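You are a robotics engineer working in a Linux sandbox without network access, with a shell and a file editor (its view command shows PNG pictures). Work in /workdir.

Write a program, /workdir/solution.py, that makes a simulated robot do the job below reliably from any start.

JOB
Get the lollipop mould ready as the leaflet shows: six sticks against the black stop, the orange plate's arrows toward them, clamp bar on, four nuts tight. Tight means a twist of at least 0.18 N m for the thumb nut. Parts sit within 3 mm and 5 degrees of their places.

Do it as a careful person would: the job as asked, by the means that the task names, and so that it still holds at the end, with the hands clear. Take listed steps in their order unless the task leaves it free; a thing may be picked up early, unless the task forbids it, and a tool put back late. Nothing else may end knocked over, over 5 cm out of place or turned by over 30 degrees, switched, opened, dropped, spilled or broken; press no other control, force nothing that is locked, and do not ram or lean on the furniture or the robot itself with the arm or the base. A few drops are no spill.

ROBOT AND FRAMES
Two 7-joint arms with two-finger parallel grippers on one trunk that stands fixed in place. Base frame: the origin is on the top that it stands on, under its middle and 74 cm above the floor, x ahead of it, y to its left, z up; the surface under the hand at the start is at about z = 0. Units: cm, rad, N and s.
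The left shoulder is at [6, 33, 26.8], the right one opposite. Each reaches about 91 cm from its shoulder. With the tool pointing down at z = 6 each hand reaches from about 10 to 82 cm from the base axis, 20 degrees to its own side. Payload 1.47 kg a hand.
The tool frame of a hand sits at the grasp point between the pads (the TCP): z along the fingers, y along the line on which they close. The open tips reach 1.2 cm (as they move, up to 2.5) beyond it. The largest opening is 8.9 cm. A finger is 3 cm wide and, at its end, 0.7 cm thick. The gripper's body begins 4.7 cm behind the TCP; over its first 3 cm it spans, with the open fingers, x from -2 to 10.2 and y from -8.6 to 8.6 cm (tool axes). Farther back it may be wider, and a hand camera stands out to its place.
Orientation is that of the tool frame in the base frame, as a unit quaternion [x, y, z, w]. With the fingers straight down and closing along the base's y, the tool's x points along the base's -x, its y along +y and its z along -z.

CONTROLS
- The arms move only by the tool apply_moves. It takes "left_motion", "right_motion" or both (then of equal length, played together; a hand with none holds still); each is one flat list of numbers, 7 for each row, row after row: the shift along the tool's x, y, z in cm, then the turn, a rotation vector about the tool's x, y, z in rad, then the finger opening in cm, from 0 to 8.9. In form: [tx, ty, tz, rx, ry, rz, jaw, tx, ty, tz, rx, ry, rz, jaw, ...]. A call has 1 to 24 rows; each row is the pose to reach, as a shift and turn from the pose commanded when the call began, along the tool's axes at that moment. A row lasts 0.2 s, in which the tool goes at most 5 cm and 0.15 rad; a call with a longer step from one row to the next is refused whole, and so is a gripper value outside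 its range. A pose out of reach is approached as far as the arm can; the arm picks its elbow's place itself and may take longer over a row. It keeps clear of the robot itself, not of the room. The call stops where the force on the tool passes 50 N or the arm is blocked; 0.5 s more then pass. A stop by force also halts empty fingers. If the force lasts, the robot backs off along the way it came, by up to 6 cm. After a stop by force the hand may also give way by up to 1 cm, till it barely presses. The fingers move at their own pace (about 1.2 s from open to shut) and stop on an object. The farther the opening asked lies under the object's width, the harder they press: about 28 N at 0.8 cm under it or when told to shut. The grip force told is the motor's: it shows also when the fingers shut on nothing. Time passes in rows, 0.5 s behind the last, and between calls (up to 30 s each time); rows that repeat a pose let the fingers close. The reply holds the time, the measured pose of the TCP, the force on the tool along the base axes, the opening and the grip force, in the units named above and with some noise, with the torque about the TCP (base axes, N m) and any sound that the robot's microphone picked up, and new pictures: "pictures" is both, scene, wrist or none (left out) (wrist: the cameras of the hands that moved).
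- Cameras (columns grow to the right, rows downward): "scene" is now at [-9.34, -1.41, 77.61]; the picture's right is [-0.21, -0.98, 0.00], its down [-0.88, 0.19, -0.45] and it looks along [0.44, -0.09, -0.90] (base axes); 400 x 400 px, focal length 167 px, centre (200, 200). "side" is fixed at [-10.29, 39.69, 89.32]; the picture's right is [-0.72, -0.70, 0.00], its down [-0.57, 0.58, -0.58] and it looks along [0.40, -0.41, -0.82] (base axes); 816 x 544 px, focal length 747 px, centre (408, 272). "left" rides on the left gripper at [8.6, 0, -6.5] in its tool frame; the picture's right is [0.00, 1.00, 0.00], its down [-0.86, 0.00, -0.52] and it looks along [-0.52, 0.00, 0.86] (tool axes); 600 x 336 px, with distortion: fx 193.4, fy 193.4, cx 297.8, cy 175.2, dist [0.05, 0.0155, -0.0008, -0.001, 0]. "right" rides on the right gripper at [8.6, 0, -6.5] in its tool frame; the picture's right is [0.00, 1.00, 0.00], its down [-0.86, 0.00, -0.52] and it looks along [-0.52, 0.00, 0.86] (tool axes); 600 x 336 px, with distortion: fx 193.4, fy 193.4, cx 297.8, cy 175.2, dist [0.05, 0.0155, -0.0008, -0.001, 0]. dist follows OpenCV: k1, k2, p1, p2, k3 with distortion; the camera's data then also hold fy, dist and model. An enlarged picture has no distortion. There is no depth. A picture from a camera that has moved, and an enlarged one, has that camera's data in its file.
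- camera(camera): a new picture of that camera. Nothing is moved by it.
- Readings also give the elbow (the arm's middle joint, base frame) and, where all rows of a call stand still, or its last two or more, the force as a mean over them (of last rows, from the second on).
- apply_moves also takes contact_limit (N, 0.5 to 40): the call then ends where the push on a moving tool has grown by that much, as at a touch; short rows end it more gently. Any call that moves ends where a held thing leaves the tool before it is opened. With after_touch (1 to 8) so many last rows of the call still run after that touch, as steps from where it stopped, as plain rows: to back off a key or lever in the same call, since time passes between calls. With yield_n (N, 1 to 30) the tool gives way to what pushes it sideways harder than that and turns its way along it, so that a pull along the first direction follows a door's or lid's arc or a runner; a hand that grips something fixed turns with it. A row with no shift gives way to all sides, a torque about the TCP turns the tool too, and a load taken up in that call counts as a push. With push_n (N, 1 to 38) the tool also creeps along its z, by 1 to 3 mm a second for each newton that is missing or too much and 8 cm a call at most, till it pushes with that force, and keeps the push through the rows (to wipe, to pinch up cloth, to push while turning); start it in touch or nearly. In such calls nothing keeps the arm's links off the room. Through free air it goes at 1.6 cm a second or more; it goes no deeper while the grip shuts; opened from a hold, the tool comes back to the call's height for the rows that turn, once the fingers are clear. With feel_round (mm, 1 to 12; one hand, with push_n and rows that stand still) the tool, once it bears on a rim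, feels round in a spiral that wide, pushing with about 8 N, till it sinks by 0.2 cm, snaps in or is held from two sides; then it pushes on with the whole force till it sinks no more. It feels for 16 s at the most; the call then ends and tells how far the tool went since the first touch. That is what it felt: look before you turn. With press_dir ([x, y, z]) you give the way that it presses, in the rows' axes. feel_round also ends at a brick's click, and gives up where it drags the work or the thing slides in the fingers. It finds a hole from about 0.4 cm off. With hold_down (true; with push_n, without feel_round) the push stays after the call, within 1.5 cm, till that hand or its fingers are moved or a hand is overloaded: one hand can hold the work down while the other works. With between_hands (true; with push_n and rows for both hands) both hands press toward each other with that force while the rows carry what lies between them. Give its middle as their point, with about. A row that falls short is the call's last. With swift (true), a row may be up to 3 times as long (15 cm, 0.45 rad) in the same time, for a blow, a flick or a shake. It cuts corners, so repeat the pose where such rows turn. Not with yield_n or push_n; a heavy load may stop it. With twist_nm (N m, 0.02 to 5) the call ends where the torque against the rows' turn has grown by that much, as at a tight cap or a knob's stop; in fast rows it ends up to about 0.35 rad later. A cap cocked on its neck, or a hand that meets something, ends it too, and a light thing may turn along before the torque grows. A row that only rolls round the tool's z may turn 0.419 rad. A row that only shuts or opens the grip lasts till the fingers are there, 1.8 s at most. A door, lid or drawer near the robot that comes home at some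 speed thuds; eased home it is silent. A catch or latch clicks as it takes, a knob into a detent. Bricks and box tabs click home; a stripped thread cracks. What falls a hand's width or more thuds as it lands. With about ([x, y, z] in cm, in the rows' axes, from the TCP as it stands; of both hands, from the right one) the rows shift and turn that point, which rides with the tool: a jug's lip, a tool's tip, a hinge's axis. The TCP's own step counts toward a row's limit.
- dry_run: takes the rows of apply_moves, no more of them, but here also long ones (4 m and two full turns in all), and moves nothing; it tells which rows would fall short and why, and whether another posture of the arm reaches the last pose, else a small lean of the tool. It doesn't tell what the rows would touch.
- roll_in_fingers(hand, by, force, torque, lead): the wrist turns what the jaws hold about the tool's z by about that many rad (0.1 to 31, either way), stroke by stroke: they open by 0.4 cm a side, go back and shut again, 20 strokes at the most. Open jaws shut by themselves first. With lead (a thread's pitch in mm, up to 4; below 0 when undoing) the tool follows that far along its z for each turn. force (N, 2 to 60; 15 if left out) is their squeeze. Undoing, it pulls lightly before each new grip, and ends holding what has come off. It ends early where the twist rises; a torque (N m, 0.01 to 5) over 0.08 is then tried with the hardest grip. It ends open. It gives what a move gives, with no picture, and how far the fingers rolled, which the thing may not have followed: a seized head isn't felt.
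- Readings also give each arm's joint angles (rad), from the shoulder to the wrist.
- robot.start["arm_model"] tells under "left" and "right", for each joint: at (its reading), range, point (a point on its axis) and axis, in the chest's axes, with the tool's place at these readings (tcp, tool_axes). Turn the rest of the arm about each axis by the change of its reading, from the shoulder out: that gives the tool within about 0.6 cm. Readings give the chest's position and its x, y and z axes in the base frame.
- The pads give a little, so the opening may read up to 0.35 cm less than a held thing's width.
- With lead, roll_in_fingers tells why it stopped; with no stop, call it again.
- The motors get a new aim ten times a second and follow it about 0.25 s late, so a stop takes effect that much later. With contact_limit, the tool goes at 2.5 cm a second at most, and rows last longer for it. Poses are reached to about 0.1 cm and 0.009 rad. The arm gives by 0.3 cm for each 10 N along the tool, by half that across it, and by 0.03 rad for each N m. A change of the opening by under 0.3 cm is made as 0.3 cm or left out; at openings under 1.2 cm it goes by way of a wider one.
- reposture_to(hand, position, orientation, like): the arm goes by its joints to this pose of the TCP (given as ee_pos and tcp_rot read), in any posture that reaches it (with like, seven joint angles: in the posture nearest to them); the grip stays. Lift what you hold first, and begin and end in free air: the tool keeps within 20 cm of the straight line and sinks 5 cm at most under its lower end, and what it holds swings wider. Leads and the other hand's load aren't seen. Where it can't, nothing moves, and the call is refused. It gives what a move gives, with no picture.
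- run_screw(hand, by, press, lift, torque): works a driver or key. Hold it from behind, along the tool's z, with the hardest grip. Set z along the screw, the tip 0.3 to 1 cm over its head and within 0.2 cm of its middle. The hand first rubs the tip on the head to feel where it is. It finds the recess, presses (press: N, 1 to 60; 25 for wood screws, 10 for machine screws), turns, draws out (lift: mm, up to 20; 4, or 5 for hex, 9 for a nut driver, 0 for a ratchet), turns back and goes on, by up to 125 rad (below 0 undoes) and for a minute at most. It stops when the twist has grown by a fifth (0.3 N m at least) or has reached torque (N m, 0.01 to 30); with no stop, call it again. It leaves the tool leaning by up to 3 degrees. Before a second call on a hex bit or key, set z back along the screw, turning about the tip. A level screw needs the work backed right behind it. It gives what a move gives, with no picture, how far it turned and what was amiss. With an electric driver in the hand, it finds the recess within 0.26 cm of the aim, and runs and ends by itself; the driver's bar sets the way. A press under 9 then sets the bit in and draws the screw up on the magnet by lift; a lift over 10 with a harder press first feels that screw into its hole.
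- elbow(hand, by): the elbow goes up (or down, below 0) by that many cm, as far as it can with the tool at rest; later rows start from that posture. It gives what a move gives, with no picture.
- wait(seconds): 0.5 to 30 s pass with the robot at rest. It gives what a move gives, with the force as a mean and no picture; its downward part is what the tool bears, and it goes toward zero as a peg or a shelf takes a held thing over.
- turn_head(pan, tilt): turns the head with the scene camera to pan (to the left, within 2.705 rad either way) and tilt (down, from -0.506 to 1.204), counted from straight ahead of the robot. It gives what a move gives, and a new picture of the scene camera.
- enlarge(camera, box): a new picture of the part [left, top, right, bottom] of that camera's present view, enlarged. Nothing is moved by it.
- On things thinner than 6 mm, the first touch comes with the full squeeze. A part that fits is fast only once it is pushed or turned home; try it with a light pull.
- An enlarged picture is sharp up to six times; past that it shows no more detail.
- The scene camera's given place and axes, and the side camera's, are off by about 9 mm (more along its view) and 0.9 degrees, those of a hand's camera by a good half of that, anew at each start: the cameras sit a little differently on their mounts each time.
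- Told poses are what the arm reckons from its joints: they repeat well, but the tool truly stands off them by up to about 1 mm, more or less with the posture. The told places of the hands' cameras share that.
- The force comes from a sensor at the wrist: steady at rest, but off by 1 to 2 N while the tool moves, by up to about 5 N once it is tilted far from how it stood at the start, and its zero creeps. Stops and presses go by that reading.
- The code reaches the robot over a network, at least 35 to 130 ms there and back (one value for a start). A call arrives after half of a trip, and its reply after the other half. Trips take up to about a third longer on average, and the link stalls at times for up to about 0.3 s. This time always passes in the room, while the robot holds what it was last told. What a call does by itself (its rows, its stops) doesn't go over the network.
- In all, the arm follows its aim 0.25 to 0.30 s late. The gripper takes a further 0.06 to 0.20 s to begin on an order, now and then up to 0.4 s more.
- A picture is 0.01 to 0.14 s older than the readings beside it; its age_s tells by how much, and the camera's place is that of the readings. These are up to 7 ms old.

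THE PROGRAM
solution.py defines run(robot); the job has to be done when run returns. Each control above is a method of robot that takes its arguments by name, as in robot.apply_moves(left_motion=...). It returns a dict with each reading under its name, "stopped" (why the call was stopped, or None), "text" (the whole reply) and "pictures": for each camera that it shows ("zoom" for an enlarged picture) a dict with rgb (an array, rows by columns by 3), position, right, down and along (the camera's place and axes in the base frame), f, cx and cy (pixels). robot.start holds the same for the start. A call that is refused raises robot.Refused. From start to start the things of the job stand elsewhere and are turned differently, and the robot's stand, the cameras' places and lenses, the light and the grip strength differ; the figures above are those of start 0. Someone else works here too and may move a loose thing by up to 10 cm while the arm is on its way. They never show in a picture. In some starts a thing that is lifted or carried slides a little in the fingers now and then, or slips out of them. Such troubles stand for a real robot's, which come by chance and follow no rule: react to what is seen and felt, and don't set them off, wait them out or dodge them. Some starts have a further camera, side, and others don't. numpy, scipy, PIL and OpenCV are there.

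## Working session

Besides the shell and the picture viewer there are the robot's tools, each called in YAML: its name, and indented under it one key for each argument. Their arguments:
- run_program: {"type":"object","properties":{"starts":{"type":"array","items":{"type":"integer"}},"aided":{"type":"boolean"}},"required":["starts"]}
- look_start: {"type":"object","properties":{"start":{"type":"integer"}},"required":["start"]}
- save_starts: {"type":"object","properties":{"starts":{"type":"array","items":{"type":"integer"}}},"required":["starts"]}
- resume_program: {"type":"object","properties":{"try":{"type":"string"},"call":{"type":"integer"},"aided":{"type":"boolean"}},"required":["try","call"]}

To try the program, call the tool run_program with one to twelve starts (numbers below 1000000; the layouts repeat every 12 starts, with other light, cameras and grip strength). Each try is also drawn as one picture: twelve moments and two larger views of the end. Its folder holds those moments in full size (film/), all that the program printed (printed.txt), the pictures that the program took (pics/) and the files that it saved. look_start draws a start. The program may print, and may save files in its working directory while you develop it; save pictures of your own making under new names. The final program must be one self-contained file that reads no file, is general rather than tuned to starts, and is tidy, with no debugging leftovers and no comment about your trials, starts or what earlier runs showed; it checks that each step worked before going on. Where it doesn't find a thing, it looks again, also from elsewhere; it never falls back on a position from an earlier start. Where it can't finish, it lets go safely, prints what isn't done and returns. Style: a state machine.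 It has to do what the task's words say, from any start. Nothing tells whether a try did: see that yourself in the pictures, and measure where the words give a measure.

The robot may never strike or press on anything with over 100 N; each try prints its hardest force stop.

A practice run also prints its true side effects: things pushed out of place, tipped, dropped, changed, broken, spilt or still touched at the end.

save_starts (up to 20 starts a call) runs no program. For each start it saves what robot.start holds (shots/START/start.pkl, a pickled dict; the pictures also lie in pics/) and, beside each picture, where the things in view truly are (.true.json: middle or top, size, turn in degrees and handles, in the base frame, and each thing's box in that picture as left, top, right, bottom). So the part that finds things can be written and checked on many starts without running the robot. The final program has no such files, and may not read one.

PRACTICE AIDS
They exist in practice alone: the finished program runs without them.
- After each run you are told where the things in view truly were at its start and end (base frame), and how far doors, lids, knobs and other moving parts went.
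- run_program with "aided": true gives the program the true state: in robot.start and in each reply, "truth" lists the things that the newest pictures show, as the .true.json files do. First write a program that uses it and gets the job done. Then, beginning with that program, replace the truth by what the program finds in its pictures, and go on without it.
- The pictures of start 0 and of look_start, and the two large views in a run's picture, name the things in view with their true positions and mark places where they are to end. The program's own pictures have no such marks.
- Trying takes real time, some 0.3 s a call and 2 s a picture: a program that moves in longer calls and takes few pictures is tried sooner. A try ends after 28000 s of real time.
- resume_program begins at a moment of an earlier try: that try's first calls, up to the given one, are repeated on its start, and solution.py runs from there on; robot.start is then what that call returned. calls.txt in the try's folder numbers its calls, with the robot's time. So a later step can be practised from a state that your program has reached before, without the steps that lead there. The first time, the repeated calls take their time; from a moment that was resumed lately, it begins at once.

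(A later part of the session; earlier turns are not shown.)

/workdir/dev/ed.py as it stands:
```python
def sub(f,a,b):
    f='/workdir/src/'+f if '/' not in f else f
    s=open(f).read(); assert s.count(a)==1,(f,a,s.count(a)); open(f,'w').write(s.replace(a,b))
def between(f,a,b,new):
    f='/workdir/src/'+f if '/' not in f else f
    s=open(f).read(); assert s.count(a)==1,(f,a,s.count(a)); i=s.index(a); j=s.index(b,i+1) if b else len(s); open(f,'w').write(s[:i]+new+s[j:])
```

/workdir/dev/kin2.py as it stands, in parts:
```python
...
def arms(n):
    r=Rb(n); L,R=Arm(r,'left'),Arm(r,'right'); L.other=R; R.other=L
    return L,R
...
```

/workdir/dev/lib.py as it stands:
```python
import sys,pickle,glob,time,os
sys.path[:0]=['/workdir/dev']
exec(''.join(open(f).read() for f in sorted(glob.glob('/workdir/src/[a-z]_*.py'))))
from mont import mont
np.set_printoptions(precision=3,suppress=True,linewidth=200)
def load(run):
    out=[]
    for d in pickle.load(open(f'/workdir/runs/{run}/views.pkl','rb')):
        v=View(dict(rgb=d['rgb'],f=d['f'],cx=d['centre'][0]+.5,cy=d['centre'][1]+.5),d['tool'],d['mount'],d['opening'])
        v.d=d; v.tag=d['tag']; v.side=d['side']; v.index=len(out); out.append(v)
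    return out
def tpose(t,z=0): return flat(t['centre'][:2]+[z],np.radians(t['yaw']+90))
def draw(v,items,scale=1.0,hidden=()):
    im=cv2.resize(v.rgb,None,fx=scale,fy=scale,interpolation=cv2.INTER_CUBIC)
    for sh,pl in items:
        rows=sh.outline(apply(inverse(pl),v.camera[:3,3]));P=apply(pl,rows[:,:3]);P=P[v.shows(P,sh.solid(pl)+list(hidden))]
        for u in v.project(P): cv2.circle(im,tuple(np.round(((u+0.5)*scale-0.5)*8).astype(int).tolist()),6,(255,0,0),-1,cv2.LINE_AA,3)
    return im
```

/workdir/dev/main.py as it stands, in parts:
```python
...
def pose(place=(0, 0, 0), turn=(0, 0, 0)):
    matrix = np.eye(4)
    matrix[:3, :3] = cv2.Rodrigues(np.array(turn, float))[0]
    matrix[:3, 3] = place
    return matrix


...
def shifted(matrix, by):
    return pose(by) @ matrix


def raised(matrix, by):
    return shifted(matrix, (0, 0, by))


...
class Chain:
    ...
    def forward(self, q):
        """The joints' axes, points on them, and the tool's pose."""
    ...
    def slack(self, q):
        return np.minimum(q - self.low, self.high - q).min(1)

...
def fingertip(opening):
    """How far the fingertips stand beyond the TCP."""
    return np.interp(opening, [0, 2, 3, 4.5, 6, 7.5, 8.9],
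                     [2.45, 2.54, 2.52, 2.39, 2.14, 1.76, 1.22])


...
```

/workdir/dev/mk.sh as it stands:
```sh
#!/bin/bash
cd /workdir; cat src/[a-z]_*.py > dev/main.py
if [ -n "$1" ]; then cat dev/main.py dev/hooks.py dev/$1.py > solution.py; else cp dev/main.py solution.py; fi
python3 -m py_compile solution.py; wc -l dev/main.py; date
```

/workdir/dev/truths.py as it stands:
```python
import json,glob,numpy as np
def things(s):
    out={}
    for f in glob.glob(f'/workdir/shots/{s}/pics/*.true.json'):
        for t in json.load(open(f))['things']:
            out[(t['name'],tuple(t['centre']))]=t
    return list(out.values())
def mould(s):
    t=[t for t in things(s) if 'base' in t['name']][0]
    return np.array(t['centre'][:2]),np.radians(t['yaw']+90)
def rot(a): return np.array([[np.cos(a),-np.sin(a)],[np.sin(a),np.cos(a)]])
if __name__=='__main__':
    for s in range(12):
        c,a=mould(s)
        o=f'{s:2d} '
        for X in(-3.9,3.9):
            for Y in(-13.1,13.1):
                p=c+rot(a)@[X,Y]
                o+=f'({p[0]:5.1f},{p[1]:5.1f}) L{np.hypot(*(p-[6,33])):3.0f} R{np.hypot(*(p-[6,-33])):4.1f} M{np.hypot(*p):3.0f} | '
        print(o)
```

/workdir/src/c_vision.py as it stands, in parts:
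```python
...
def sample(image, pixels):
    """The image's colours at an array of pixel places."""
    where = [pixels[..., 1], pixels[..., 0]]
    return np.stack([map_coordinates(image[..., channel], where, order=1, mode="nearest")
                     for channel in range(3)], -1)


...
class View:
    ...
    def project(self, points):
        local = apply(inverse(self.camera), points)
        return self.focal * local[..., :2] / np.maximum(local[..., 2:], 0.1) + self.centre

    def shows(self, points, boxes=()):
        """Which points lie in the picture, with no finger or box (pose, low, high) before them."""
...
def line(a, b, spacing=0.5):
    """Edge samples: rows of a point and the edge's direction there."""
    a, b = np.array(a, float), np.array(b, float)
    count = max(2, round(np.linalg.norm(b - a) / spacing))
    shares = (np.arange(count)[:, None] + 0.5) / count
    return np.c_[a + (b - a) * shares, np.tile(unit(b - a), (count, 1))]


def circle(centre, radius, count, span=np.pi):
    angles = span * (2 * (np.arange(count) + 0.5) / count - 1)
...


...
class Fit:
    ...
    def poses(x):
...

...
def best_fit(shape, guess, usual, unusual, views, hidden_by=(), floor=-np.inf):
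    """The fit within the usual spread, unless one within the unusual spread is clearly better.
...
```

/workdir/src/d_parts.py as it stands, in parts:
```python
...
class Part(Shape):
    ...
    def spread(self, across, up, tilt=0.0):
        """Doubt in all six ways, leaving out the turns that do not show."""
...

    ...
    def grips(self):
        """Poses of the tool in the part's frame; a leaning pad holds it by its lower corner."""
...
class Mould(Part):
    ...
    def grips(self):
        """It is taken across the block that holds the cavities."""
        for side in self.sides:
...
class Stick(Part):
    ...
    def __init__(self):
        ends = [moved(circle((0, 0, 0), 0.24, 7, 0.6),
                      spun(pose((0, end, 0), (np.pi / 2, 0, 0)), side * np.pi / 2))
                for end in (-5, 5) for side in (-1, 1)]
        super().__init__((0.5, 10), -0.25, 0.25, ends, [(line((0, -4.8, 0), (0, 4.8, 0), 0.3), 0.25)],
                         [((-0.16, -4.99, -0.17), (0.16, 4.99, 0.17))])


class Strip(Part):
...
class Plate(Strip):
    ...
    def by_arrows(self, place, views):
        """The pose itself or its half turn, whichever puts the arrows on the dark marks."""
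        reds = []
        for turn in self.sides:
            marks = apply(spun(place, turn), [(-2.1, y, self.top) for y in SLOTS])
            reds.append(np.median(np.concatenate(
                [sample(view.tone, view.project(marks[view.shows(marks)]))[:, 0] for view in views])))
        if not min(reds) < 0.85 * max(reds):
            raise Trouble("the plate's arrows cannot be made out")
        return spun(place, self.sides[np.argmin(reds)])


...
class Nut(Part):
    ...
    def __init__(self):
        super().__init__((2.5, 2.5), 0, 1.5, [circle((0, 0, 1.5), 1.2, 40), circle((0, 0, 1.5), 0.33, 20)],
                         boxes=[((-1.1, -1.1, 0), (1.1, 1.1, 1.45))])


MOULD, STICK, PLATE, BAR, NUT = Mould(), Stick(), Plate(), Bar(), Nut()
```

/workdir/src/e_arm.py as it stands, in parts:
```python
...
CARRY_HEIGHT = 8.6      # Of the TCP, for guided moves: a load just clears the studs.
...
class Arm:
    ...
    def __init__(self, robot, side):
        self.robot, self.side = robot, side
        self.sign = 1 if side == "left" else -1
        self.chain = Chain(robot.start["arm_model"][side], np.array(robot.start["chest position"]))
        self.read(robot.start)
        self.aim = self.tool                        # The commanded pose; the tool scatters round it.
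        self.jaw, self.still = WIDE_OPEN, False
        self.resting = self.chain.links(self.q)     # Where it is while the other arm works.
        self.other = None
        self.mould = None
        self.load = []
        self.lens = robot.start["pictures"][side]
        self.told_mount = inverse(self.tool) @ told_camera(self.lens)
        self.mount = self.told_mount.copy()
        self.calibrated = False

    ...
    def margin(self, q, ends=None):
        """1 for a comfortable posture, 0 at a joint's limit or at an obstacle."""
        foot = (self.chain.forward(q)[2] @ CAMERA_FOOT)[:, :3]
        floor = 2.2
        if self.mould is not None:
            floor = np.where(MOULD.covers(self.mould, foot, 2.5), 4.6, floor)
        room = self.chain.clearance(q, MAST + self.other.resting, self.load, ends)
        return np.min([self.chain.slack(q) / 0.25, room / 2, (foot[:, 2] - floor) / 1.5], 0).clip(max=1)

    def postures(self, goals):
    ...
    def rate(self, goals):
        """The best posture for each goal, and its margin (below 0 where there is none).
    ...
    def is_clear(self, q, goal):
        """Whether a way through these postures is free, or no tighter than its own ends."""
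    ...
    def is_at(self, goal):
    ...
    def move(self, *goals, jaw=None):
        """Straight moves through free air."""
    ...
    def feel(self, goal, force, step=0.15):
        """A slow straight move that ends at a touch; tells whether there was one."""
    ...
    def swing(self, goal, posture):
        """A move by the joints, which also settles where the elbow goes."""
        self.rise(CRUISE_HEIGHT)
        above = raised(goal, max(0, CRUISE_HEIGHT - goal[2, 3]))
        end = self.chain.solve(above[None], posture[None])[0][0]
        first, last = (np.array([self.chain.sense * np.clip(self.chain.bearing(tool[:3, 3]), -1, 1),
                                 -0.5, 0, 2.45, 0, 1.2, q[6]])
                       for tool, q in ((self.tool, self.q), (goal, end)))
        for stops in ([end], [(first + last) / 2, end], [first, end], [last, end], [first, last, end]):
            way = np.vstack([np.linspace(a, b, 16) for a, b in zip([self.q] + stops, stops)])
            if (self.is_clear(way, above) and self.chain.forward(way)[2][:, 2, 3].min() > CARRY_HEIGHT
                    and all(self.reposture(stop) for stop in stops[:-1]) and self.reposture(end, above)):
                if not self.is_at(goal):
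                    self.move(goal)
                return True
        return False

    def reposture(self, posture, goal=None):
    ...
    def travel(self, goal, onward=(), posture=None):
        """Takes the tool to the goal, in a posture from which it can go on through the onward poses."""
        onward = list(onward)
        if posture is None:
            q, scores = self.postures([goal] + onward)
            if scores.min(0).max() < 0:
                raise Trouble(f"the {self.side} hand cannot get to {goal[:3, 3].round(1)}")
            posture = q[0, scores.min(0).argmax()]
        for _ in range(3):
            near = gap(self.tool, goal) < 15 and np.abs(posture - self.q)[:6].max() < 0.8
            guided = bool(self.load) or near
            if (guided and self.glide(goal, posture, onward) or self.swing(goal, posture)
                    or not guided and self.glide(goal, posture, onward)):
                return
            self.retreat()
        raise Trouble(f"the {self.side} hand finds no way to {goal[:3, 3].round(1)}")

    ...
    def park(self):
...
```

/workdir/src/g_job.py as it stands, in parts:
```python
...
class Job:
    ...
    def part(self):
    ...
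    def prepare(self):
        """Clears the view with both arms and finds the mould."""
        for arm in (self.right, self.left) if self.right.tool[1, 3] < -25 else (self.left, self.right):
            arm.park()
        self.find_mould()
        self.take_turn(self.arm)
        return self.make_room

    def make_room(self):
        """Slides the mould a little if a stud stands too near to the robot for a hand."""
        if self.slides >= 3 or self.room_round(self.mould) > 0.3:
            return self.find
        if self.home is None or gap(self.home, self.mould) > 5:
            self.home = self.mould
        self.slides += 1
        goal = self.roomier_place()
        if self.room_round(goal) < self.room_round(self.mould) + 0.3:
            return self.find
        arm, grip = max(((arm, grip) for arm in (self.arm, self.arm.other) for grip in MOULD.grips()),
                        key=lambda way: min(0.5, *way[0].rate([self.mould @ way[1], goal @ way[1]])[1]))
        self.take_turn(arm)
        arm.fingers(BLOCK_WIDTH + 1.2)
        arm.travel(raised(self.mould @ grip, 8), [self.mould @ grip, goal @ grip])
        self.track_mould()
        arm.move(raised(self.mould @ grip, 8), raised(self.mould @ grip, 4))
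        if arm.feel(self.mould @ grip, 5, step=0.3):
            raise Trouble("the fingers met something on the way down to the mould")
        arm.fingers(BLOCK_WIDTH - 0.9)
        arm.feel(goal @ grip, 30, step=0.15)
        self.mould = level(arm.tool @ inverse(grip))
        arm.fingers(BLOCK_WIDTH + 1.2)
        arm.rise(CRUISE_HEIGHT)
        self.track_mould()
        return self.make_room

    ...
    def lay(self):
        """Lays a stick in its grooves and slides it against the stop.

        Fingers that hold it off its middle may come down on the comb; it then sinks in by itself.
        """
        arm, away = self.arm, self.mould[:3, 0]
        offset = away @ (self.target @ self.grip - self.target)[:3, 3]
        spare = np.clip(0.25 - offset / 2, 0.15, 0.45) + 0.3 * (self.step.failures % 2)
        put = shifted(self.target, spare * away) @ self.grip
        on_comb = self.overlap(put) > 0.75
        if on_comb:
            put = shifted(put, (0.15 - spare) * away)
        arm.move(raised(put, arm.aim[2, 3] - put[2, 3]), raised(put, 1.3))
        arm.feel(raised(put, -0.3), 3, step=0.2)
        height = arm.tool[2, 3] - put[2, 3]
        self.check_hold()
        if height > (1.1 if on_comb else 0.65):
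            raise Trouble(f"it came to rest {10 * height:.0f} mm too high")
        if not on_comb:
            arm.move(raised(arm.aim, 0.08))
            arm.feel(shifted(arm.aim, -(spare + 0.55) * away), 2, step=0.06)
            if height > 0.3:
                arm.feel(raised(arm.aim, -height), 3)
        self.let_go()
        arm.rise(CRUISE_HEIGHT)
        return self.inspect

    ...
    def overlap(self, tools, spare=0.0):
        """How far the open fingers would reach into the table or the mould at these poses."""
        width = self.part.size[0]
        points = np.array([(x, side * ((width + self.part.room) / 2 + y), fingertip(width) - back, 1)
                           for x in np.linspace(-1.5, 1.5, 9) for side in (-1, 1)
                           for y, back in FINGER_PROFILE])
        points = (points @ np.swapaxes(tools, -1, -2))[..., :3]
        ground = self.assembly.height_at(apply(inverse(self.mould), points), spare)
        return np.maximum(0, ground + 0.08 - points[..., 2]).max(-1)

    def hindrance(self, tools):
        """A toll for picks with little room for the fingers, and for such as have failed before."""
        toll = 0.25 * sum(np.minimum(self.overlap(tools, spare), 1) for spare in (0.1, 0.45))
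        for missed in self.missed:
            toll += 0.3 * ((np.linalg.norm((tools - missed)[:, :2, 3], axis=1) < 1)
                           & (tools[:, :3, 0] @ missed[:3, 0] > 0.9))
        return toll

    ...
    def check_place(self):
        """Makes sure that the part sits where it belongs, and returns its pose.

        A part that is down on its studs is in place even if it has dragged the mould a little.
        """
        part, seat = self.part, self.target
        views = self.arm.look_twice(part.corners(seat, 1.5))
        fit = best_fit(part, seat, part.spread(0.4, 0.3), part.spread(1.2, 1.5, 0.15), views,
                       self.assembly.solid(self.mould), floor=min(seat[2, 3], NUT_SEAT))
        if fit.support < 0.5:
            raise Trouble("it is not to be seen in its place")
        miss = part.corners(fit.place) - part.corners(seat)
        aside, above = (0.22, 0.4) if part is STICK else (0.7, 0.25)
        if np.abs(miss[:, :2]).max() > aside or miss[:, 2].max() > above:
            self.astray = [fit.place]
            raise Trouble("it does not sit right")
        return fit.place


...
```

```bash
cd /workdir && cat src/b_kinematics.py src/c_vision.py
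```

```text
# ---------------------------------------------------------------------------------- kinematics

# Balls (x, y, z, radius in the tool frame) that cover the hand, its camera and the wrist, with
# the room that the robot's own guard keeps round them.
HAND_BALLS = np.array([[0, 0, -0.7, 4.4], [0, 4.5, -4.6, 2.9], [0, -4.5, -4.6, 2.9],
                       [9.1, 0, -8.6, 2.9], [2.7, 0, -9.8, 4], [-1.5, 0, -16.5, 5.3],
                       [0, 0, -15.7, 6.1], [0, 0, -24, 5.3]])
GUARD_ROOM = 1.5
CAMERA_FOOT = np.array([9.9, 0, -5.7, 1])
NEAR_ZONE = 40.0        # Tall things stand farther out than this, and farther than the work.
MAST = [((0, 0, 0), (0, 0, 4.5), 4.5), ((0, 0, 10), (-11, 0, 78), 2.5)]


class Chain:
    """The joints of one arm; every method takes many postures at once."""

    def __init__(self, model, chest):
        self.zero = np.array(model["at"])
        self.axes = unit(np.array(model["axis"]))
        self.points = np.array(model["point"]) + chest
        self.tool = pose(np.array(model["tcp"]) + chest,
                         turn_of(np.array(model["tool_axes"]).T))
        self.low, self.high = np.array(model["range"]).T
        self.shoulder = self.points[0]
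        self.sense = self.axes[0, 2]

    def forward(self, q):
        """The joints' axes, points on them, and the tool's pose."""
        frame = np.tile(np.eye(4), (len(q), 1, 1))
        step = frame.copy()
        axes, points = [], []
        for axis, point, angle in zip(self.axes, self.points, (q - self.zero).T):
            axes.append(frame[:, :3, :3] @ axis)
            points.append(frame[:, :3, :3] @ point + frame[:, :3, 3])
            step[:, :3, :3] = Rotation.from_rotvec(angle[:, None] * axis).as_matrix()
            step[:, :3, 3] = point - step[:, :3, :3] @ point
            frame = frame @ step
        return np.stack(axes, 1), np.stack(points, 1), frame @ self.tool

    def solve(self, goals, q, rounds=30):
        """Postures near q that put the tool at the goals, and which of them really do."""
        for _ in range(rounds):
            axes, points, tools = self.forward(q)
            error = np.c_[(goals - tools)[:, :3, 3] / 30,
                          turn_of(goals[:, :3, :3] @ tools[:, :3, :3].transpose(0, 2, 1))]
            levers = np.cross(axes, tools[:, None, :3, 3] - points) / 30
            columns = np.concatenate([levers, axes], -1)
            ease = 0.5 * (np.clip(q, self.low + 0.3, self.high - 0.3) - q)
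            wanted = error - np.einsum("nji,nj->ni", columns, ease)
            gram = columns.transpose(0, 2, 1) @ columns + 1e-4 * np.eye(6)
            change = ease + (columns @ np.linalg.solve(gram, wanted[..., None]))[..., 0]
            q = q + change / np.maximum(1, np.abs(change).max(1, keepdims=True) / 0.4)
        return q, np.linalg.norm(error, axis=1) < 0.005

    def bearing(self, place):
        return np.arctan2(place[1] - self.shoulder[1], place[0] - self.shoulder[0])

    def seed(self, goal, swing):
        """A rough posture for the goal, with the elbow swung to one side."""
        bearing = self.bearing(goal[:3, 3])
        roll = wrap(np.pi - self.sense * (yaw_of(goal) - bearing))
        return [self.sense * bearing - swing, -0.3, swing, 2.3, 0, 1.0, roll]

    def trunk(self, axes):
        """Capsules (end, end, radius) for the column and for the motor beside the shoulder."""
        return [(self.shoulder * (1, 1, 0), self.shoulder, 6.0),
                (self.shoulder, self.shoulder + 8 * self.sense * axes[..., 1:2, :], 6.3)]

    def links(self, q):
        """Capsules that cover the arm in one posture."""
        axes, points, tools = self.forward(q[None])
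        shoulder, elbow, wrist = points[0, [0, 3, 4]]
        return self.trunk(axes[0]) + [(shoulder, elbow, 6.0), (elbow, wrist, 6.0),
                                      (wrist, tools[0, :3, 3], 8.0)]

    def clearance(self, q, capsules, load, ends=None):
        """How far hand, load and forearm stay from the capsules, their trunk and the back row.

        The back row is taken to leave room round the tool, or else round the ends of its way.
        """
        axes, points, tools = self.forward(q)
        own = np.vstack([HAND_BALLS, *load])
        hand = np.einsum("nij,kj->nki", tools[:, :3, :3], own[:, :3]) + tools[:, None, :3, 3]
        elbow, wrist = points[:, 3:4], points[:, 4:5]
        balls = np.concatenate([hand, wrist, (elbow + wrist) / 2, elbow], 1)
        radii = np.r_[own[:, 3], 5.0, 6.0, 7.0]
        gaps = [segment_distance(balls, np.array(a, float), np.array(b, float)) - radius - radii
                for a, b, radius in capsules]
        for a, b, radius in self.trunk(axes) + [(self.shoulder, points[:, 2:3], 5.0)]:
            gaps.append(segment_distance(balls[:, :-2], a, b) - radius - radii[:-2])
        limit = NEAR_ZONE
        for end in [tools[:, None, :3, 3]] if ends is None else ends:
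            aside = np.maximum(np.abs(balls[..., 1] - end[..., 1]) - 15, 0)
            limit = np.maximum(limit, end[..., 0] + 5 - 0.5 * aside)
        limit = np.where(np.abs(balls[..., 1]) > 40, limit + 8, limit) + 0.45 * balls[..., 2]
        return np.concatenate(gaps + [limit - balls[..., 0] - radii + GUARD_ROOM], 1).min(1)

    def slack(self, q):
        return np.minimum(q - self.low, self.high - q).min(1)

# -------------------------------------------------------------------------------------- vision

TABLE_TINT = np.array([0.75, 1, 0.835])


def told_camera(picture):
    axes = np.array([picture["right"], picture["down"], picture["along"]]).T
    return pose(picture["position"], turn_of(axes))


def fingertip(opening):
    """How far the fingertips stand beyond the TCP."""
    return np.interp(opening, [0, 2, 3, 4.5, 6, 7.5, 8.9],
                     [2.45, 2.54, 2.52, 2.39, 2.14, 1.76, 1.22])


def ramp(value, zero, one):
    return np.clip((value - zero) / (one - zero), 0, 1)


def sample(image, pixels):
    """The image's colours at an array of pixel places."""
    where = [pixels[..., 1], pixels[..., 0]]
    return np.stack([map_coordinates(image[..., channel], where, order=1, mode="nearest")
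                     for channel in range(3)], -1)


def balanced(rgb):
    """The picture without its colour cast, in units of the green table's brightness."""
    rgb = rgb.astype(np.float32) + 1
    shares = rgb / rgb[..., 1:2]
    table = (shares[..., 0] < 0.83) & (shares[..., 2] < 0.97) & (rgb[..., 1] > 25)
    if table.sum() < 200:
        return rgb / np.median(rgb)
    return rgb * TABLE_TINT / np.median(shares[table], 0) / np.median(rgb[table][:, 1])


def colours(rgb):
    """How much each pixel of a plan looks like each material, from 0 to 1."""
    red, green, blue = np.moveaxis(balanced(rgb), -1, 0)
    table = ramp((green - red) / (green + 0.1), 0.07, 0.14) * ramp(green / (blue + 0.01), 0.92, 1.0)
    warm = (red - blue) / (red + blue + 0.2)
    yellow = (green - blue) / (np.abs(red - blue) + 0.01)
    neutral = (1 - table) * ramp(warm, 0.22, 0.12)
    cream = (255 * ramp(np.where(neutral > 0.5, warm, -1), -0.15, 0.15)).astype(np.uint8)
    creamier = 0.3 / 255 * (cream.astype(float) - cv2.medianBlur(cream, 15))
    return {"any": 1 - table,
            "cream": neutral * ramp(red, 0.9, 1.4) * ramp(creamier, 0.008, 0.025),
            "black": neutral * ramp(green, 0.75, 0.55),
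            "orange": ramp(warm, 0.35, 0.5) * ramp(yellow, 0.75, 0.65),
            "brass": ramp(warm, 0.25, 0.4) * ramp(yellow, 0.56, 0.66)}


class View:
    """An enlarged picture of a hand's camera, with the tool's pose at that time."""

    def __init__(self, picture, tool, mount, opening):
        self.rgb, self.focal = picture["rgb"], picture["f"]
        self.centre = np.array([picture["cx"], picture["cy"]]) - 0.5
        self.size = np.array(self.rgb.shape[1::-1])
        self.tool, self.mount, self.opening = tool, mount, opening
        self.tone = cv2.GaussianBlur(self.rgb.astype(np.float32) / 255, (0, 0), 0.8)
        tip, inner = fingertip(opening), opening / 2 - 0.1
        self.screens = [(tool, (-4, -6, -15), (4, 6, -4.3))]
        for side in (-1, 1):
            for thickness, end in ((1.1, tip + 0.1), (3.0, tip - 2.6)):
                y = sorted([side * inner, side * (inner + thickness)])
                self.screens.append((tool, (-1.7, y[0], -5), (1.7, y[1], end)))

    @property
    def camera(self):
        return self.tool @ self.mount

    def project(self, points):
        local = apply(inverse(self.camera), points)
        return self.focal * local[..., :2] / np.maximum(local[..., 2:], 0.1) + self.centre

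    def shows(self, points, boxes=()):
        """Which points lie in the picture, with no finger or box (pose, low, high) before them."""
        pixels = self.project(points)
        shown = np.all((pixels > 3) & (pixels < self.size - 4), -1)
        for frame, low, high in [*self.screens, *boxes]:
            eye = apply(inverse(frame), self.camera[:3, 3])
            rays = apply(inverse(frame), points) - eye + 1e-9
            a, b = (np.array(low) - eye) / rays, (np.array(high) - eye) / rays
            enter, leave = np.minimum(a, b).max(-1), np.maximum(a, b).min(-1)
            shown &= ~((enter < np.minimum(leave, 0.995) - 0.002) & (leave > 0))
        return shown

    def plan(self, low, high, height, scale):
        """The level patch between two corners seen from straight above, and what of it shows."""
        x, y = (np.arange(a, b, 1 / scale) for a, b in zip(low, high))
        points = np.stack(np.broadcast_arrays(x[None], y[:, None], height), -1)
        pixels = self.project(points).astype(np.float32)
        return cv2.remap(self.rgb, pixels, None, cv2.INTER_LINEAR), self.shows(points), points

    def edge_strength(self, pixels, normals, reach):
        """Contrast across each normal, at every half pixel out to the reach."""
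        steps = np.arange(-reach - 0.5, reach + 0.6, 0.5)
        across = pixels[:, None] + steps[None, :, None] * normals[:, None]
        sideways = normals[:, None, ::-1] * (-1, 1)
        tones = np.mean([sample(self.tone, across + k * sideways) for k in (-1.5, 0, 1.5)], 0)
        brightness = tones.mean((1, 2))[:, None] + 0.02
        return np.linalg.norm(tones[:, 2:] - tones[:, :-2], axis=-1) / (2 * np.sqrt(brightness))


def line(a, b, spacing=0.5):
    """Edge samples: rows of a point and the edge's direction there."""
    a, b = np.array(a, float), np.array(b, float)
    count = max(2, round(np.linalg.norm(b - a) / spacing))
    shares = (np.arange(count)[:, None] + 0.5) / count
    return np.c_[a + (b - a) * shares, np.tile(unit(b - a), (count, 1))]


def circle(centre, radius, count, span=np.pi):
    angles = span * (2 * (np.arange(count) + 0.5) / count - 1)
    out = np.c_[np.cos(angles), np.sin(angles), 0 * angles]
    return np.c_[np.array(centre) + radius * out, np.cross((0, 0, 1), out)]


def rectangle(x, y, z, spacings=(0.25, 0.6)):
    return np.vstack([line((x[0], end, z), (x[1], end, z), spacings[0]) for end in y]
                     + [line((side, y[0], z), (side, y[1], z), spacings[1]) for side in x])


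def moved(rows, by):
    return np.c_[apply(by, rows[:, :3]), rows[:, 3:] @ by[:3, :3].T]


class Shape:
    """What a rigid thing looks like: fixed edges, round rods, and boxes that hide things."""

    def __init__(self, edges, rods=(), boxes=()):
        self.edges, self.rods, self.boxes = np.vstack(edges), list(rods), list(boxes)

    def joined(self, other, place):
        return Shape([self.edges, moved(other.edges, place)],
                     self.rods + [(moved(axis, place), radius) for axis, radius in other.rods],
                     self.boxes + other.solid(place))

    def outline(self, eye):
        """The edges, with the rods' outlines as they are seen from the eye."""
        rows = [self.edges]
        for axis, radius in self.rods:
            side = np.cross(axis[:, 3:], eye - axis[:, :3])
            lift = np.minimum(radius / np.linalg.norm(side, axis=1, keepdims=True), 1)
            toward = lift * np.cross(unit(side), axis[:, 3:])
            aside = np.sqrt(1 - lift ** 2) * unit(side)
            rows += [np.c_[axis[:, :3] + radius * (toward + sign * aside), axis[:, 3:]]
                     for sign in (-1, 1)]
        return np.vstack(rows)

    def solid(self, place):
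        return [(place @ frame, low, high) for frame, low, high in self.boxes]

    def height_at(self, points, spare=0.0):
        """How high the boxes stand at or just beside each point."""
        heights = np.zeros(points.shape[:-1])
        for frame, low, high in self.boxes:
            local = apply(inverse(frame), points)[..., :2]
            inside = np.all((local + spare > low[:2]) & (local - spare < high[:2]), -1)
            heights = np.maximum(heights, inside * (frame[2, 3] + high[2]))
        return heights


class Fit:
    """Moves a shape, within a spread of its guessed pose, onto the edges in some views.

    The spread is the doubt in x, y, z and in the turns about them, in the shape's own axes.
    The support is the share of the visible outline that ends up on an edge.
    """

    def __init__(self, shape, guess, spread, views, hidden_by=()):
        self.shape, self.views, self.hidden_by = shape, views, list(hidden_by)
        self.guess, self.spread = guess, np.array(spread) + 1e-6
        self.change, self.support = np.zeros(6), 0.0
        for share in (1, 0.5, 0.25):
            self.search(share)
        for reach in (4, 3, 2, 2):
            self.polish(reach)

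    @property
    def place(self):
        return self.guess @ pose(self.change[:3], self.change[3:])

    def samples(self, view):
        """The visible outline: its points, their normals in the picture, and how they shift."""
        place = self.place
        relative = inverse(view.camera) @ place
        rows = self.shape.outline(inverse(relative)[:3, 3])
        rows = rows[view.shows(apply(place, rows[:, :3]), self.shape.solid(place) + self.hidden_by)]
        points, directions = np.split(moved(rows, relative), 2, 1)
        plane = np.cross(points, directions)
        plane /= np.linalg.norm(plane[:, :2], axis=1, keepdims=True)
        slope = view.focal * plane / points[:, 2:] @ relative[:3, :3]
        return (apply(place, rows[:, :3]), plane[:, :2], np.c_[slope, np.cross(rows[:, :3], slope)])

    def probe(self, reach=None, share=1):
        """The contrast across every sample, out to the reach or as far as the spread may take it."""
        found = [self.samples(view) for view in self.views]
        shifts = np.vstack([entry[2] for entry in found])
        if reach is None:
            sway = np.linalg.norm(shifts * self.spread * share, axis=1)
            reach = int(np.clip(1.3 * np.percentile(np.r_[sway, 0], 90), 2, 80))
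        strength = np.vstack([view.edge_strength(view.project(points), normals, reach)
                              for view, (points, normals, _) in zip(self.views, found)])
        return strength, shifts, reach

    def search(self, share):
        """Tries many changes at once and keeps the one that puts most samples on edges."""
        strength, shifts, reach = self.probe(share=share)
        if reach <= 2 or len(strength) < 10:
            return
        merit = maximum_filter1d(strength / (strength + 0.04), 1 + 2 * (reach // 5), axis=1)
        merit = gaussian_filter1d(merit, 1 + reach / 6, axis=1)
        tries = np.random.default_rng(0).uniform(-1, 1, (3000, 6)) * self.spread * share
        tries[0] = 0
        columns = np.clip(np.rint(2 * (tries @ shifts.T + reach)), 0, 4 * reach).astype(int)
        self.change += tries[np.argmax(merit[np.arange(len(merit)), columns].mean(1))]

    def polish(self, reach):
        """Robust least squares on the nearest clear edge of each sample."""
        strength, shifts, _ = self.probe(reach)
        self.support = 0.0
        if len(strength) < 10:
            return
        steps = np.linspace(-reach, reach, strength.shape[1])
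        best = 1 + np.argmax((strength * np.exp(-0.5 * (steps / reach) ** 2))[:, 1:-1], 1)
        before, peak, after = (strength[np.arange(len(best)), best + k] for k in (-1, 0, 1))
        bend = np.minimum(before - 2 * peak + after, -1e-9)
        offsets = steps[best] + 0.5 * np.clip(0.5 * (before - after) / bend, -1, 1)
        clear = ramp(peak, 0.01, 0.025) * (np.abs(offsets) < reach - 0.1)
        step = np.zeros(6)
        for _ in range(6):
            weights = clear / (1 + ((offsets - shifts @ step) / (reach / 4)) ** 2)
            normal = shifts.T @ (weights[:, None] * shifts) + np.diag(self.spread ** -2)
            step = np.linalg.solve(normal, shifts.T @ (weights * offsets)
                                   - self.change * self.spread ** -2)
        self.change += step
        self.support = np.mean(clear * ramp(np.abs(offsets - shifts @ step), 1.5, 0.7))


def true_mount(fits, told):
    """The camera's pose on the hand and the mould's pose that agree with all single-view fits."""
    sights = []
    for fit in fits:
        view = fit.views[0]
        points = fit.samples(view)[0][::4]
        sights.append((view.tool, apply(inverse(fit.place), points),
                       unit(apply(inverse(view.camera), points))))
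    guess = flat((*fits[0].place[:2, 3], 0), yaw_of(fits[0].place))
    spread = np.array([0.6, 0.6, 1, 0.01, 0.01, 0.01, 9, 9, 0.05, 0.002, 0.002, 1])

    def poses(x):
        return told @ pose(x[:3], x[3:6]), guess @ pose(x[6:9], x[9:])

    def misfit(x):
        mount, place = poses(x)
        errors = [unit(apply(inverse(tool @ mount) @ place, points)) - rays
                  for tool, points, rays in sights]
        return np.r_[np.vstack(errors).ravel() / 0.005, x / spread]

    result = least_squares(misfit, np.zeros(12), x_scale=spread)
    return (*poses(result.x), 0.005 * np.sqrt(np.mean(result.fun[:-12] ** 2)))


def best_fit(shape, guess, usual, unusual, views, hidden_by=(), floor=-np.inf):
    """The fit within the usual spread, unless one within the unusual spread is clearly better.

    The shape's origin cannot lie under the floor.  Only its small ends tell where a stick is
    along its axis, so it is also tried at every place there.
    """
    def fitted(start, spread):
        fit = Fit(shape, start, spread, views, hidden_by)
        fit.support *= fit.place[2, 3] > floor - 0.4
        return fit

    def better(fit, starts, spread):
        if fit.support + clearly >= 1:
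            return fit
        other = max((fitted(start, spread) for start in starts), key=lambda other: other.support)
        return other if other.support > fit.support + clearly else fit

    clearly = 0.1 if len(views) == 1 else 0.03
    higher = raised(guess, max(0, floor + 0.7 * unusual[2] - guess[2, 3]))
    fit = better(fitted(guess, usual), [higher], unusual)
    if shape is STICK:
        fit = better(fit, [fit.place @ pose((0, y, 0)) for y in np.arange(-2, 2.1, 0.25)],
                     np.minimum(unusual, (0.05, 0.15, 0.1, 0.02, 0, 0.01)))
    return fit


def spot(view, part, height):
    """Level poses, best first, of patches at that height with the part's size and colour."""
    width, length = part.size
    scale = 3 if length > 20 else 6
    reach = 1.5 * (view.camera[2, 3] - height)
    middle = view.tool[:2, 3]
    rgb, shown, points = view.plan(np.maximum(middle - reach, (-10, -80)),
                                   np.minimum(middle + reach, (62, 80)), height, scale)
    likeness = np.where(shown, colours(rgb)[part.colour], 0.3).astype(np.float32)
    half = int(scale * (np.hypot(width, length) / 2 + 1.5))
    grid = np.stack(np.meshgrid(*[np.arange(-half, half + 1) / scale] * 2), -1)
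    best, best_yaw = np.zeros(shown.shape), np.zeros(shown.shape)
    for yaw in np.radians(np.arange(-90, 90, 3 if width != length else 180)):
        local = np.abs(grid @ flat((0, 0, 0), yaw)[:2, :2])
        beyond = ((local - (width / 2, length / 2)).max(-1) if width != length
                  else np.linalg.norm(local, axis=-1) - width / 2)
        core = ramp(beyond, 0.5 / scale, -0.5 / scale)
        ring = (beyond > 0.3) & (beyond < 1.5)
        score = cv2.filter2D(likeness, -1, core / core.sum() - ring / ring.sum(),
                             borderType=cv2.BORDER_CONSTANT)
        best_yaw[score > best] = yaw
        best = np.maximum(best, score)
    places = []
    while best.max() > part.least_score and len(places) < 12:
        peak = np.unravel_index(np.argmax(best), best.shape)
        places.append(flat(points[peak], best_yaw[peak]))
        local = np.abs(apply(inverse(places[-1]), points)[..., :2])
        best[(local < 0.8 * np.array(part.size) + 0.5).all(-1)] = 0
    return places


def sightings(views, part):
    """Fits of the part wherever two views agree that it lies on or just above the table."""
    eyes = [view.camera[:3, 3] for view in views]
    first, second = (spot(view, part, part.rest_height + part.middle) for view in views)
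    fits = []
    for a, b in product(first, second):
        rays = np.c_[a[:3, 3] - eyes[0], eyes[1] - b[:3, 3]]
        shares = np.linalg.lstsq(rays, eyes[1] - eyes[0], rcond=None)[0]
        miss = np.linalg.norm(eyes[0] + rays @ shares - eyes[1])
        height = eyes[0][2] + shares[0] * rays[2, 0] - part.middle
        if (miss > 0.5 + part.size[1] / 20 or not -3 < height < 6
                or abs(np.sin(yaw_of(a) - yaw_of(b))) > 0.15):
            continue
        guesses = []
        for z in {np.clip(height, 0, part.rest_height + more) for more in (1, 4)}:
            place = eyes[0] + rays[:, 0] * (z + part.middle - eyes[0][2]) / rays[2, 0]
            guesses += [flat((*place[:2], z), yaw_of(a) + turn) for turn in part.sides]
        fits.append(max((best_fit(part, guess, part.spread(1.2, 1.2), part.spread(1.2, 2, 0.2), views)
                         for guess in guesses), key=lambda fit: fit.support))
    return [fit for fit in sorted(fits, key=lambda fit: -fit.support)
            if fit.support > 0.55 and fit.place[2, 3] + part.middle < 5]
```

```bash
cd /workdir && awk 'length>100 {print FILENAME":"FNR": "length}' src/*.py | tr '\n' ' '; cat dev/mock.py | head -120
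```

```text
src/c_vision.py:199: 101 src/c_vision.py:341: 102 src/d_parts.py:102: 102 src/d_parts.py:135: 102 src/d_parts.py:155: 107 src/e_arm.py:18: 101 src/e_arm.py:47: 104 src/e_arm.py:203: 103 src/e_arm.py:205: 102 src/e_arm.py:206: 105 src/e_arm.py:226: 104 src/g_job.py:82: 103 src/g_job.py:98: 102 src/g_job.py:99: 104 src/g_job.py:338: 101 import lib,sys
from lib import *
from truths import things
class Refused(Exception): pass
class Mock:
    Refused=Refused
    def __init__(s,n):
        s.start=pickle.load(open(f'/workdir/shots/{n}/start.pkl','rb')); s.t=0; s.log=[]
        s.ch={h:Chain(s.start['arm_model'][h],np.array(s.start['chest position'])) for h in('left','right')}
        s.q={h:np.array(s.start[h+'_joint angles']) for h in s.ch}; s.w={h:8.9 for h in s.ch}; s.tz=0; s.turn=0; s.n={'r':0,'a':0,'short':0}
    def T(s,h): return s.ch[h].forward(s.q[h][None])[2][0]
    def rep(s,stopped=None):
        r={'stopped':stopped,'text':''}
        for h in s.ch:
            T=s.T(h); r.update({h+'_ee_pos':T[:3,3],h+'_tcp_rot':Rotation.from_matrix(T[:3,:3]).as_quat(),h+'_joint angles':s.q[h],h+'_grip_width':s.w[h],h+'_contact_force':[0,0,0],h+'_wrist_torque':[0,0,s.tz]})
        return r
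    def play(s,kw,check):
        h='left' if 'left_motion' in kw else 'right'; rows=np.reshape(kw[h+'_motion'],(-1,7)); T=s.T(h); q=s.q[h]; A=pose(kw.get('about',(0,0,0))); last=T; ok=True
        assert len(rows)<=24,len(rows)
        for r in rows:
            G=T@A@pose(r[:3],r[3:6])@inverse(A)
            if check: assert gap(G,last)<5.001 and angle_between(G,last)<(0.419 if abs(r[3])+abs(r[4])<1e-9 else 0.1501),(gap(G,last),angle_between(G,last))
            last=G; q,re=s.ch[h].solve(G[None],q[None],8); q=q[0]; ok&=bool(re[0]) and s.ch[h].slack(q[None])[0]>0
        return h,q,ok,rows
    def wait(s,seconds): s.t+=seconds; return s.rep()
    def dry_run(s,**kw):
        ok=s.play(kw,False)[2]; s.n['short']+=not ok
        return {'text':'ok' if ok else 'short'}
    def apply_moves(s,**kw):
        h,q,ok,rows=s.play(kw,True); s.q[h]=q; s.t+=0.6+0.2*len(rows); s.n['a']+=1
        j=rows[-1,6]; w=s.job.part.size[0] if s.job.todo else 0; s.w[h]=max(j,w) if j<w else j
        if j>2.6: s.tz=0
        if 'twist_nm' in kw:
            s.turn+=np.linalg.norm(rows[-1,3:6])
            if s.turn>40 or kw['twist_nm']>0.15: s.turn=0; return s.rep('torque')
        return s.rep()
    def reposture_to(s,hand,position,like,orientation):
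        q=np.array(like); s.t+=0.6+np.abs(q-s.q[hand]).max()/0.75; s.q[hand]=q; s.n['r']+=1; return s.rep()
class FFit:
    def __init__(s,shape,guess,*a,**k): s.place=guess; s.support=1
lib.Fit=FFit
class FView:
    def plan(s,*a): return np.full((8,8,3),(75,100,83),np.uint8),None,np.zeros((8,8,3))+99
    def shows(s,p,b): return np.zeros((8,8),bool)
Arm.look=lambda s,p=None:FView()
Plate.by_arrows=lambda s,p,v:p
def go(n):
    T=things(n%12); r=Mock(n); J=Job(r); r.job=J
    def sight(views,part):
        nm={MOULD:'mould base',STICK:'lollipop stick',PLATE:'top plate',BAR:'clamp bar',NUT:'thumb nut'}[part]
        return [FFit(None,spun(tpose(t,part.rest_height),np.pi/2*(part is STICK))) for t in T if nm in t['name']]
    lib.sightings=sight; lib.true_mount=lambda f,t:(t,J.mould,0)
    o=[]
    cg=J.choose_grip; cs=J.choose_sweep
    def g(h): x=cg(h); o.append(f"{J.step.name[0]}{x[0].side[0].upper()}{lean_of(x[1]):.1f}".replace('-0.0','').replace('0.0','')); return x
    def w(): x=cs(); o.append(f"[{x[0].side[0].upper()}{x[2]:.1f}]"); return x
    rp=J.roomier_place
    def rr(): x=rp(); o.append(f"room {J.room_round(J.mould):.1f}->{J.room_round(x):.1f} {(x-J.mould)[:2,3].round(1)} {yaw_of(x)-yaw_of(J.mould):.2f}"); return x
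    J.roomier_place=rr
    J.choose_grip=g; J.choose_sweep=w
    t0=time.time(); J.run(); print(n,f'sim {r.t:.0f} cpu {time.time()-t0:.0f}',r.n,' '.join(o))
for n in map(int,sys.argv[1:]): go(n)
```

```bash
cd /workdir/dev && cp -r ../src ../src_v3 && python3 - <<'EOF'
from ed import *
sub('g_job.py','''            arm.move(raised(arm.aim, 0.08))
            arm.feel(shifted(arm.aim, -(spare + 0.55) * away), 2, step=0.06)
''','''            arm.move(raised(arm.aim, 0.08))
            at_stop = shifted(arm.aim, -spare * away)
            for _ in range(3):
                arm.feel(shifted(at_stop, -0.55 * away), 2, step=0.06)
                if away @ (arm.tool - at_stop)[:3, 3] < 0.07:
                    break
''')
sub('g_job.py','aside, above = (0.22, 0.4)','aside, above = (0.2, 0.4)')
sub('c_vision.py','"""The contrast across every sample, out to the reach or as far as the spread may take it."""','"""The contrast across every sample, out to the reach or as far as the spread goes."""')
sub('c_vision.py','''        fits.append(max((best_fit(part, guess, part.spread(1.2, 1.2), part.spread(1.2, 2, 0.2), views)
                         for guess in guesses), key=lambda fit: fit.support))
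''','''        spreads = part.spread(1.2, 1.2), part.spread(1.2, 2, 0.2)
        fits.append(max((best_fit(part, guess, *spreads, views) for guess in guesses),
                        key=lambda fit: fit.support))
''')
sub('d_parts.py','''        super().__init__((0.5, 10), -0.25, 0.25, ends, [(line((0, -4.8, 0), (0, 4.8, 0), 0.3), 0.25)],
                         [((-0.16, -4.99, -0.17), (0.16, 4.99, 0.17))])
''','''        super().__init__((0.5, 10), -0.25, 0.25, ends,
                         rods=[(line((0, -4.8, 0), (0, 4.8, 0), 0.3), 0.25)],
                         boxes=[((-0.16, -4.99, -0.17), (0.16, 4.99, 0.17))])
''')
sub('d_parts.py','''            reds.append(np.median(np.concatenate(
                [sample(view.tone, view.project(marks[view.shows(marks)]))[:, 0] for view in views])))
''','''            tones = [sample(view.tone, view.project(marks[view.shows(marks)])) for view in views]
            reds.append(np.median(np.concatenate(tones)[:, 0]))
''')
sub('d_parts.py','''        super().__init__((2.5, 2.5), 0, 1.5, [circle((0, 0, 1.5), 1.2, 40), circle((0, 0, 1.5), 0.33, 20)],
                         boxes=[((-1.1, -1.1, 0), (1.1, 1.1, 1.45))])
''','''        edges = [circle((0, 0, 1.5), 1.2, 40), circle((0, 0, 1.5), 0.33, 20)]
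        super().__init__((2.5, 2.5), 0, 1.5, edges, boxes=[((-1.1, -1.1, 0), (1.1, 1.1, 1.45))])
''')
sub('e_arm.py','# The commanded pose; the tool scatters round it.','# The commanded pose.')
sub('e_arm.py','''        return np.min([self.chain.slack(q) / 0.25, room / 2, (foot[:, 2] - floor) / 1.5], 0).clip(max=1)
''','''        margins = [self.chain.slack(q) / 0.25, room / 2, (foot[:, 2] - floor) / 1.5]
        return np.min(margins, 0).clip(max=1)
''')
between('e_arm.py','        for stops in ([end], [(first + last)','                if not self.is_at(goal):','''        for stops in ([], [(first + last) / 2], [first], [last], [first, last]):
            way = np.vstack([np.linspace(a, b, 16) for a, b in zip([self.q, *stops], [*stops, end])])
            lowest = self.chain.forward(way)[2][:, 2, 3].min()
            if (lowest > CARRY_HEIGHT and self.is_clear(way, above)
                    and all(map(self.reposture, stops)) and self.reposture(end, above)):
''')
sub('e_arm.py','''            way = np.vstack([np.linspace(a, b, 16) for a, b in zip([self.q, *stops], [*stops, end])])
''','''            way = np.vstack(np.linspace([self.q, *stops], [*stops, end], 16, axis=1))
''')
sub('e_arm.py','"""Takes the tool to the goal, in a posture from which it can go on through the onward poses."""','"""Takes the tool to the goal, in a posture from which it can reach the onward poses."""')
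sub('g_job.py','''        for arm in (self.right, self.left) if self.right.tool[1, 3] < -25 else (self.left, self.right):
            arm.park()
''','''        arms = [self.left, self.right]
        for arm in arms[::-1] if self.right.tool[1, 3] < -25 else arms:
            arm.park()
''')
sub('g_job.py','''        arm, grip = max(((arm, grip) for arm in (self.arm, self.arm.other) for grip in MOULD.grips()),
                        key=lambda way: min(0.5, *way[0].rate([self.mould @ way[1], goal @ way[1]])[1]))
''','''        ways = list(product((self.arm, self.arm.other), MOULD.grips()))
        scores = [min(0.5, *arm.rate([self.mould @ grip, goal @ grip])[1]) for arm, grip in ways]
        arm, grip = ways[np.argmax(scores)]
''')
sub('g_job.py','''        """A toll for picks with little room for the fingers, and for such as have failed before."""''','''        """A toll for picks with little room for the fingers, and for such as have failed."""''')
EOF
cd .. && awk 'length>100 {print FILENAME":"FNR": "$0}' src/*.py; dev/mk.sh t_dev; python3 dev/mock.py 0 3 4 10 2>&1 | tail
```

```text
src/g_job.py:344:         points = np.array([(x, side * ((width + self.part.room) / 2 + y), fingertip(width) - back, 1)
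1630 dev/main.py
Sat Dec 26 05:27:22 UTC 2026
The mould is ready.
0 sim 792 cpu 9 {'r': 31, 'a': 397, 'short': 0} sL sL sL sL sL sL oR cR0.5 nL [L4.9] nL [L3.0] nL [L4.9] nL-0.3 [L4.9]
The mould is ready.
3 sim 803 cpu 9 {'r': 35, 'a': 408, 'short': 0} room -4.2->0.9 [3.  2.5] 0.24 sL sL sL sL sL sL oR cR nL [L4.9] nL [L3.3] nL-0.3 [L4.9] nL-0.3 [L3.8]
The mould is ready.
4 sim 795 cpu 10 {'r': 35, 'a': 392, 'short': 4} room -2.9->1.7 [2. 1.] 0.24 sL sL sL sL sL sL oR cR nL [L4.9] nL [L3.8] nL [L4.9] nL-0.3 [L4.9]
The mould is ready.
10 sim 812 cpu 11 {'r': 38, 'a': 392, 'short': 1} room -1.4->1.6 [ 1.5 -0.5] -0.12 sL sL sL sL sL0.3 sL0.3 oR0.3 cR0.5 nL-0.3 [L4.9] nL-0.3 [L4.9] nL-0.5 [L4.9] nL0.3 [R3.8]
```

```bash
cd /workdir/dev && python3 - <<'EOF'
from ed import *
sub('g_job.py','''        width = self.part.size[0]
        points = np.array([(x, side * ((width + self.part.room) / 2 + y), fingertip(width) - back, 1)
''','''        pad, tip = (self.part.size[0] + self.part.room) / 2, fingertip(self.part.size[0])
        points = np.array([(x, side * (pad + y), tip - back, 1)
''')
EOF
cd .. ; dev/mk.sh t_dev; python3 dev/mock.py 0 2>&1 | tail
```

```text
1630 dev/main.py
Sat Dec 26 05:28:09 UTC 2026
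The mould is ready.
0 sim 792 cpu 9 {'r': 31, 'a': 397, 'short': 0} sL sL sL sL sL sL oR cR0.5 nL [L4.9] nL [L3.0] nL [L4.9] nL-0.3 [L4.9]
```

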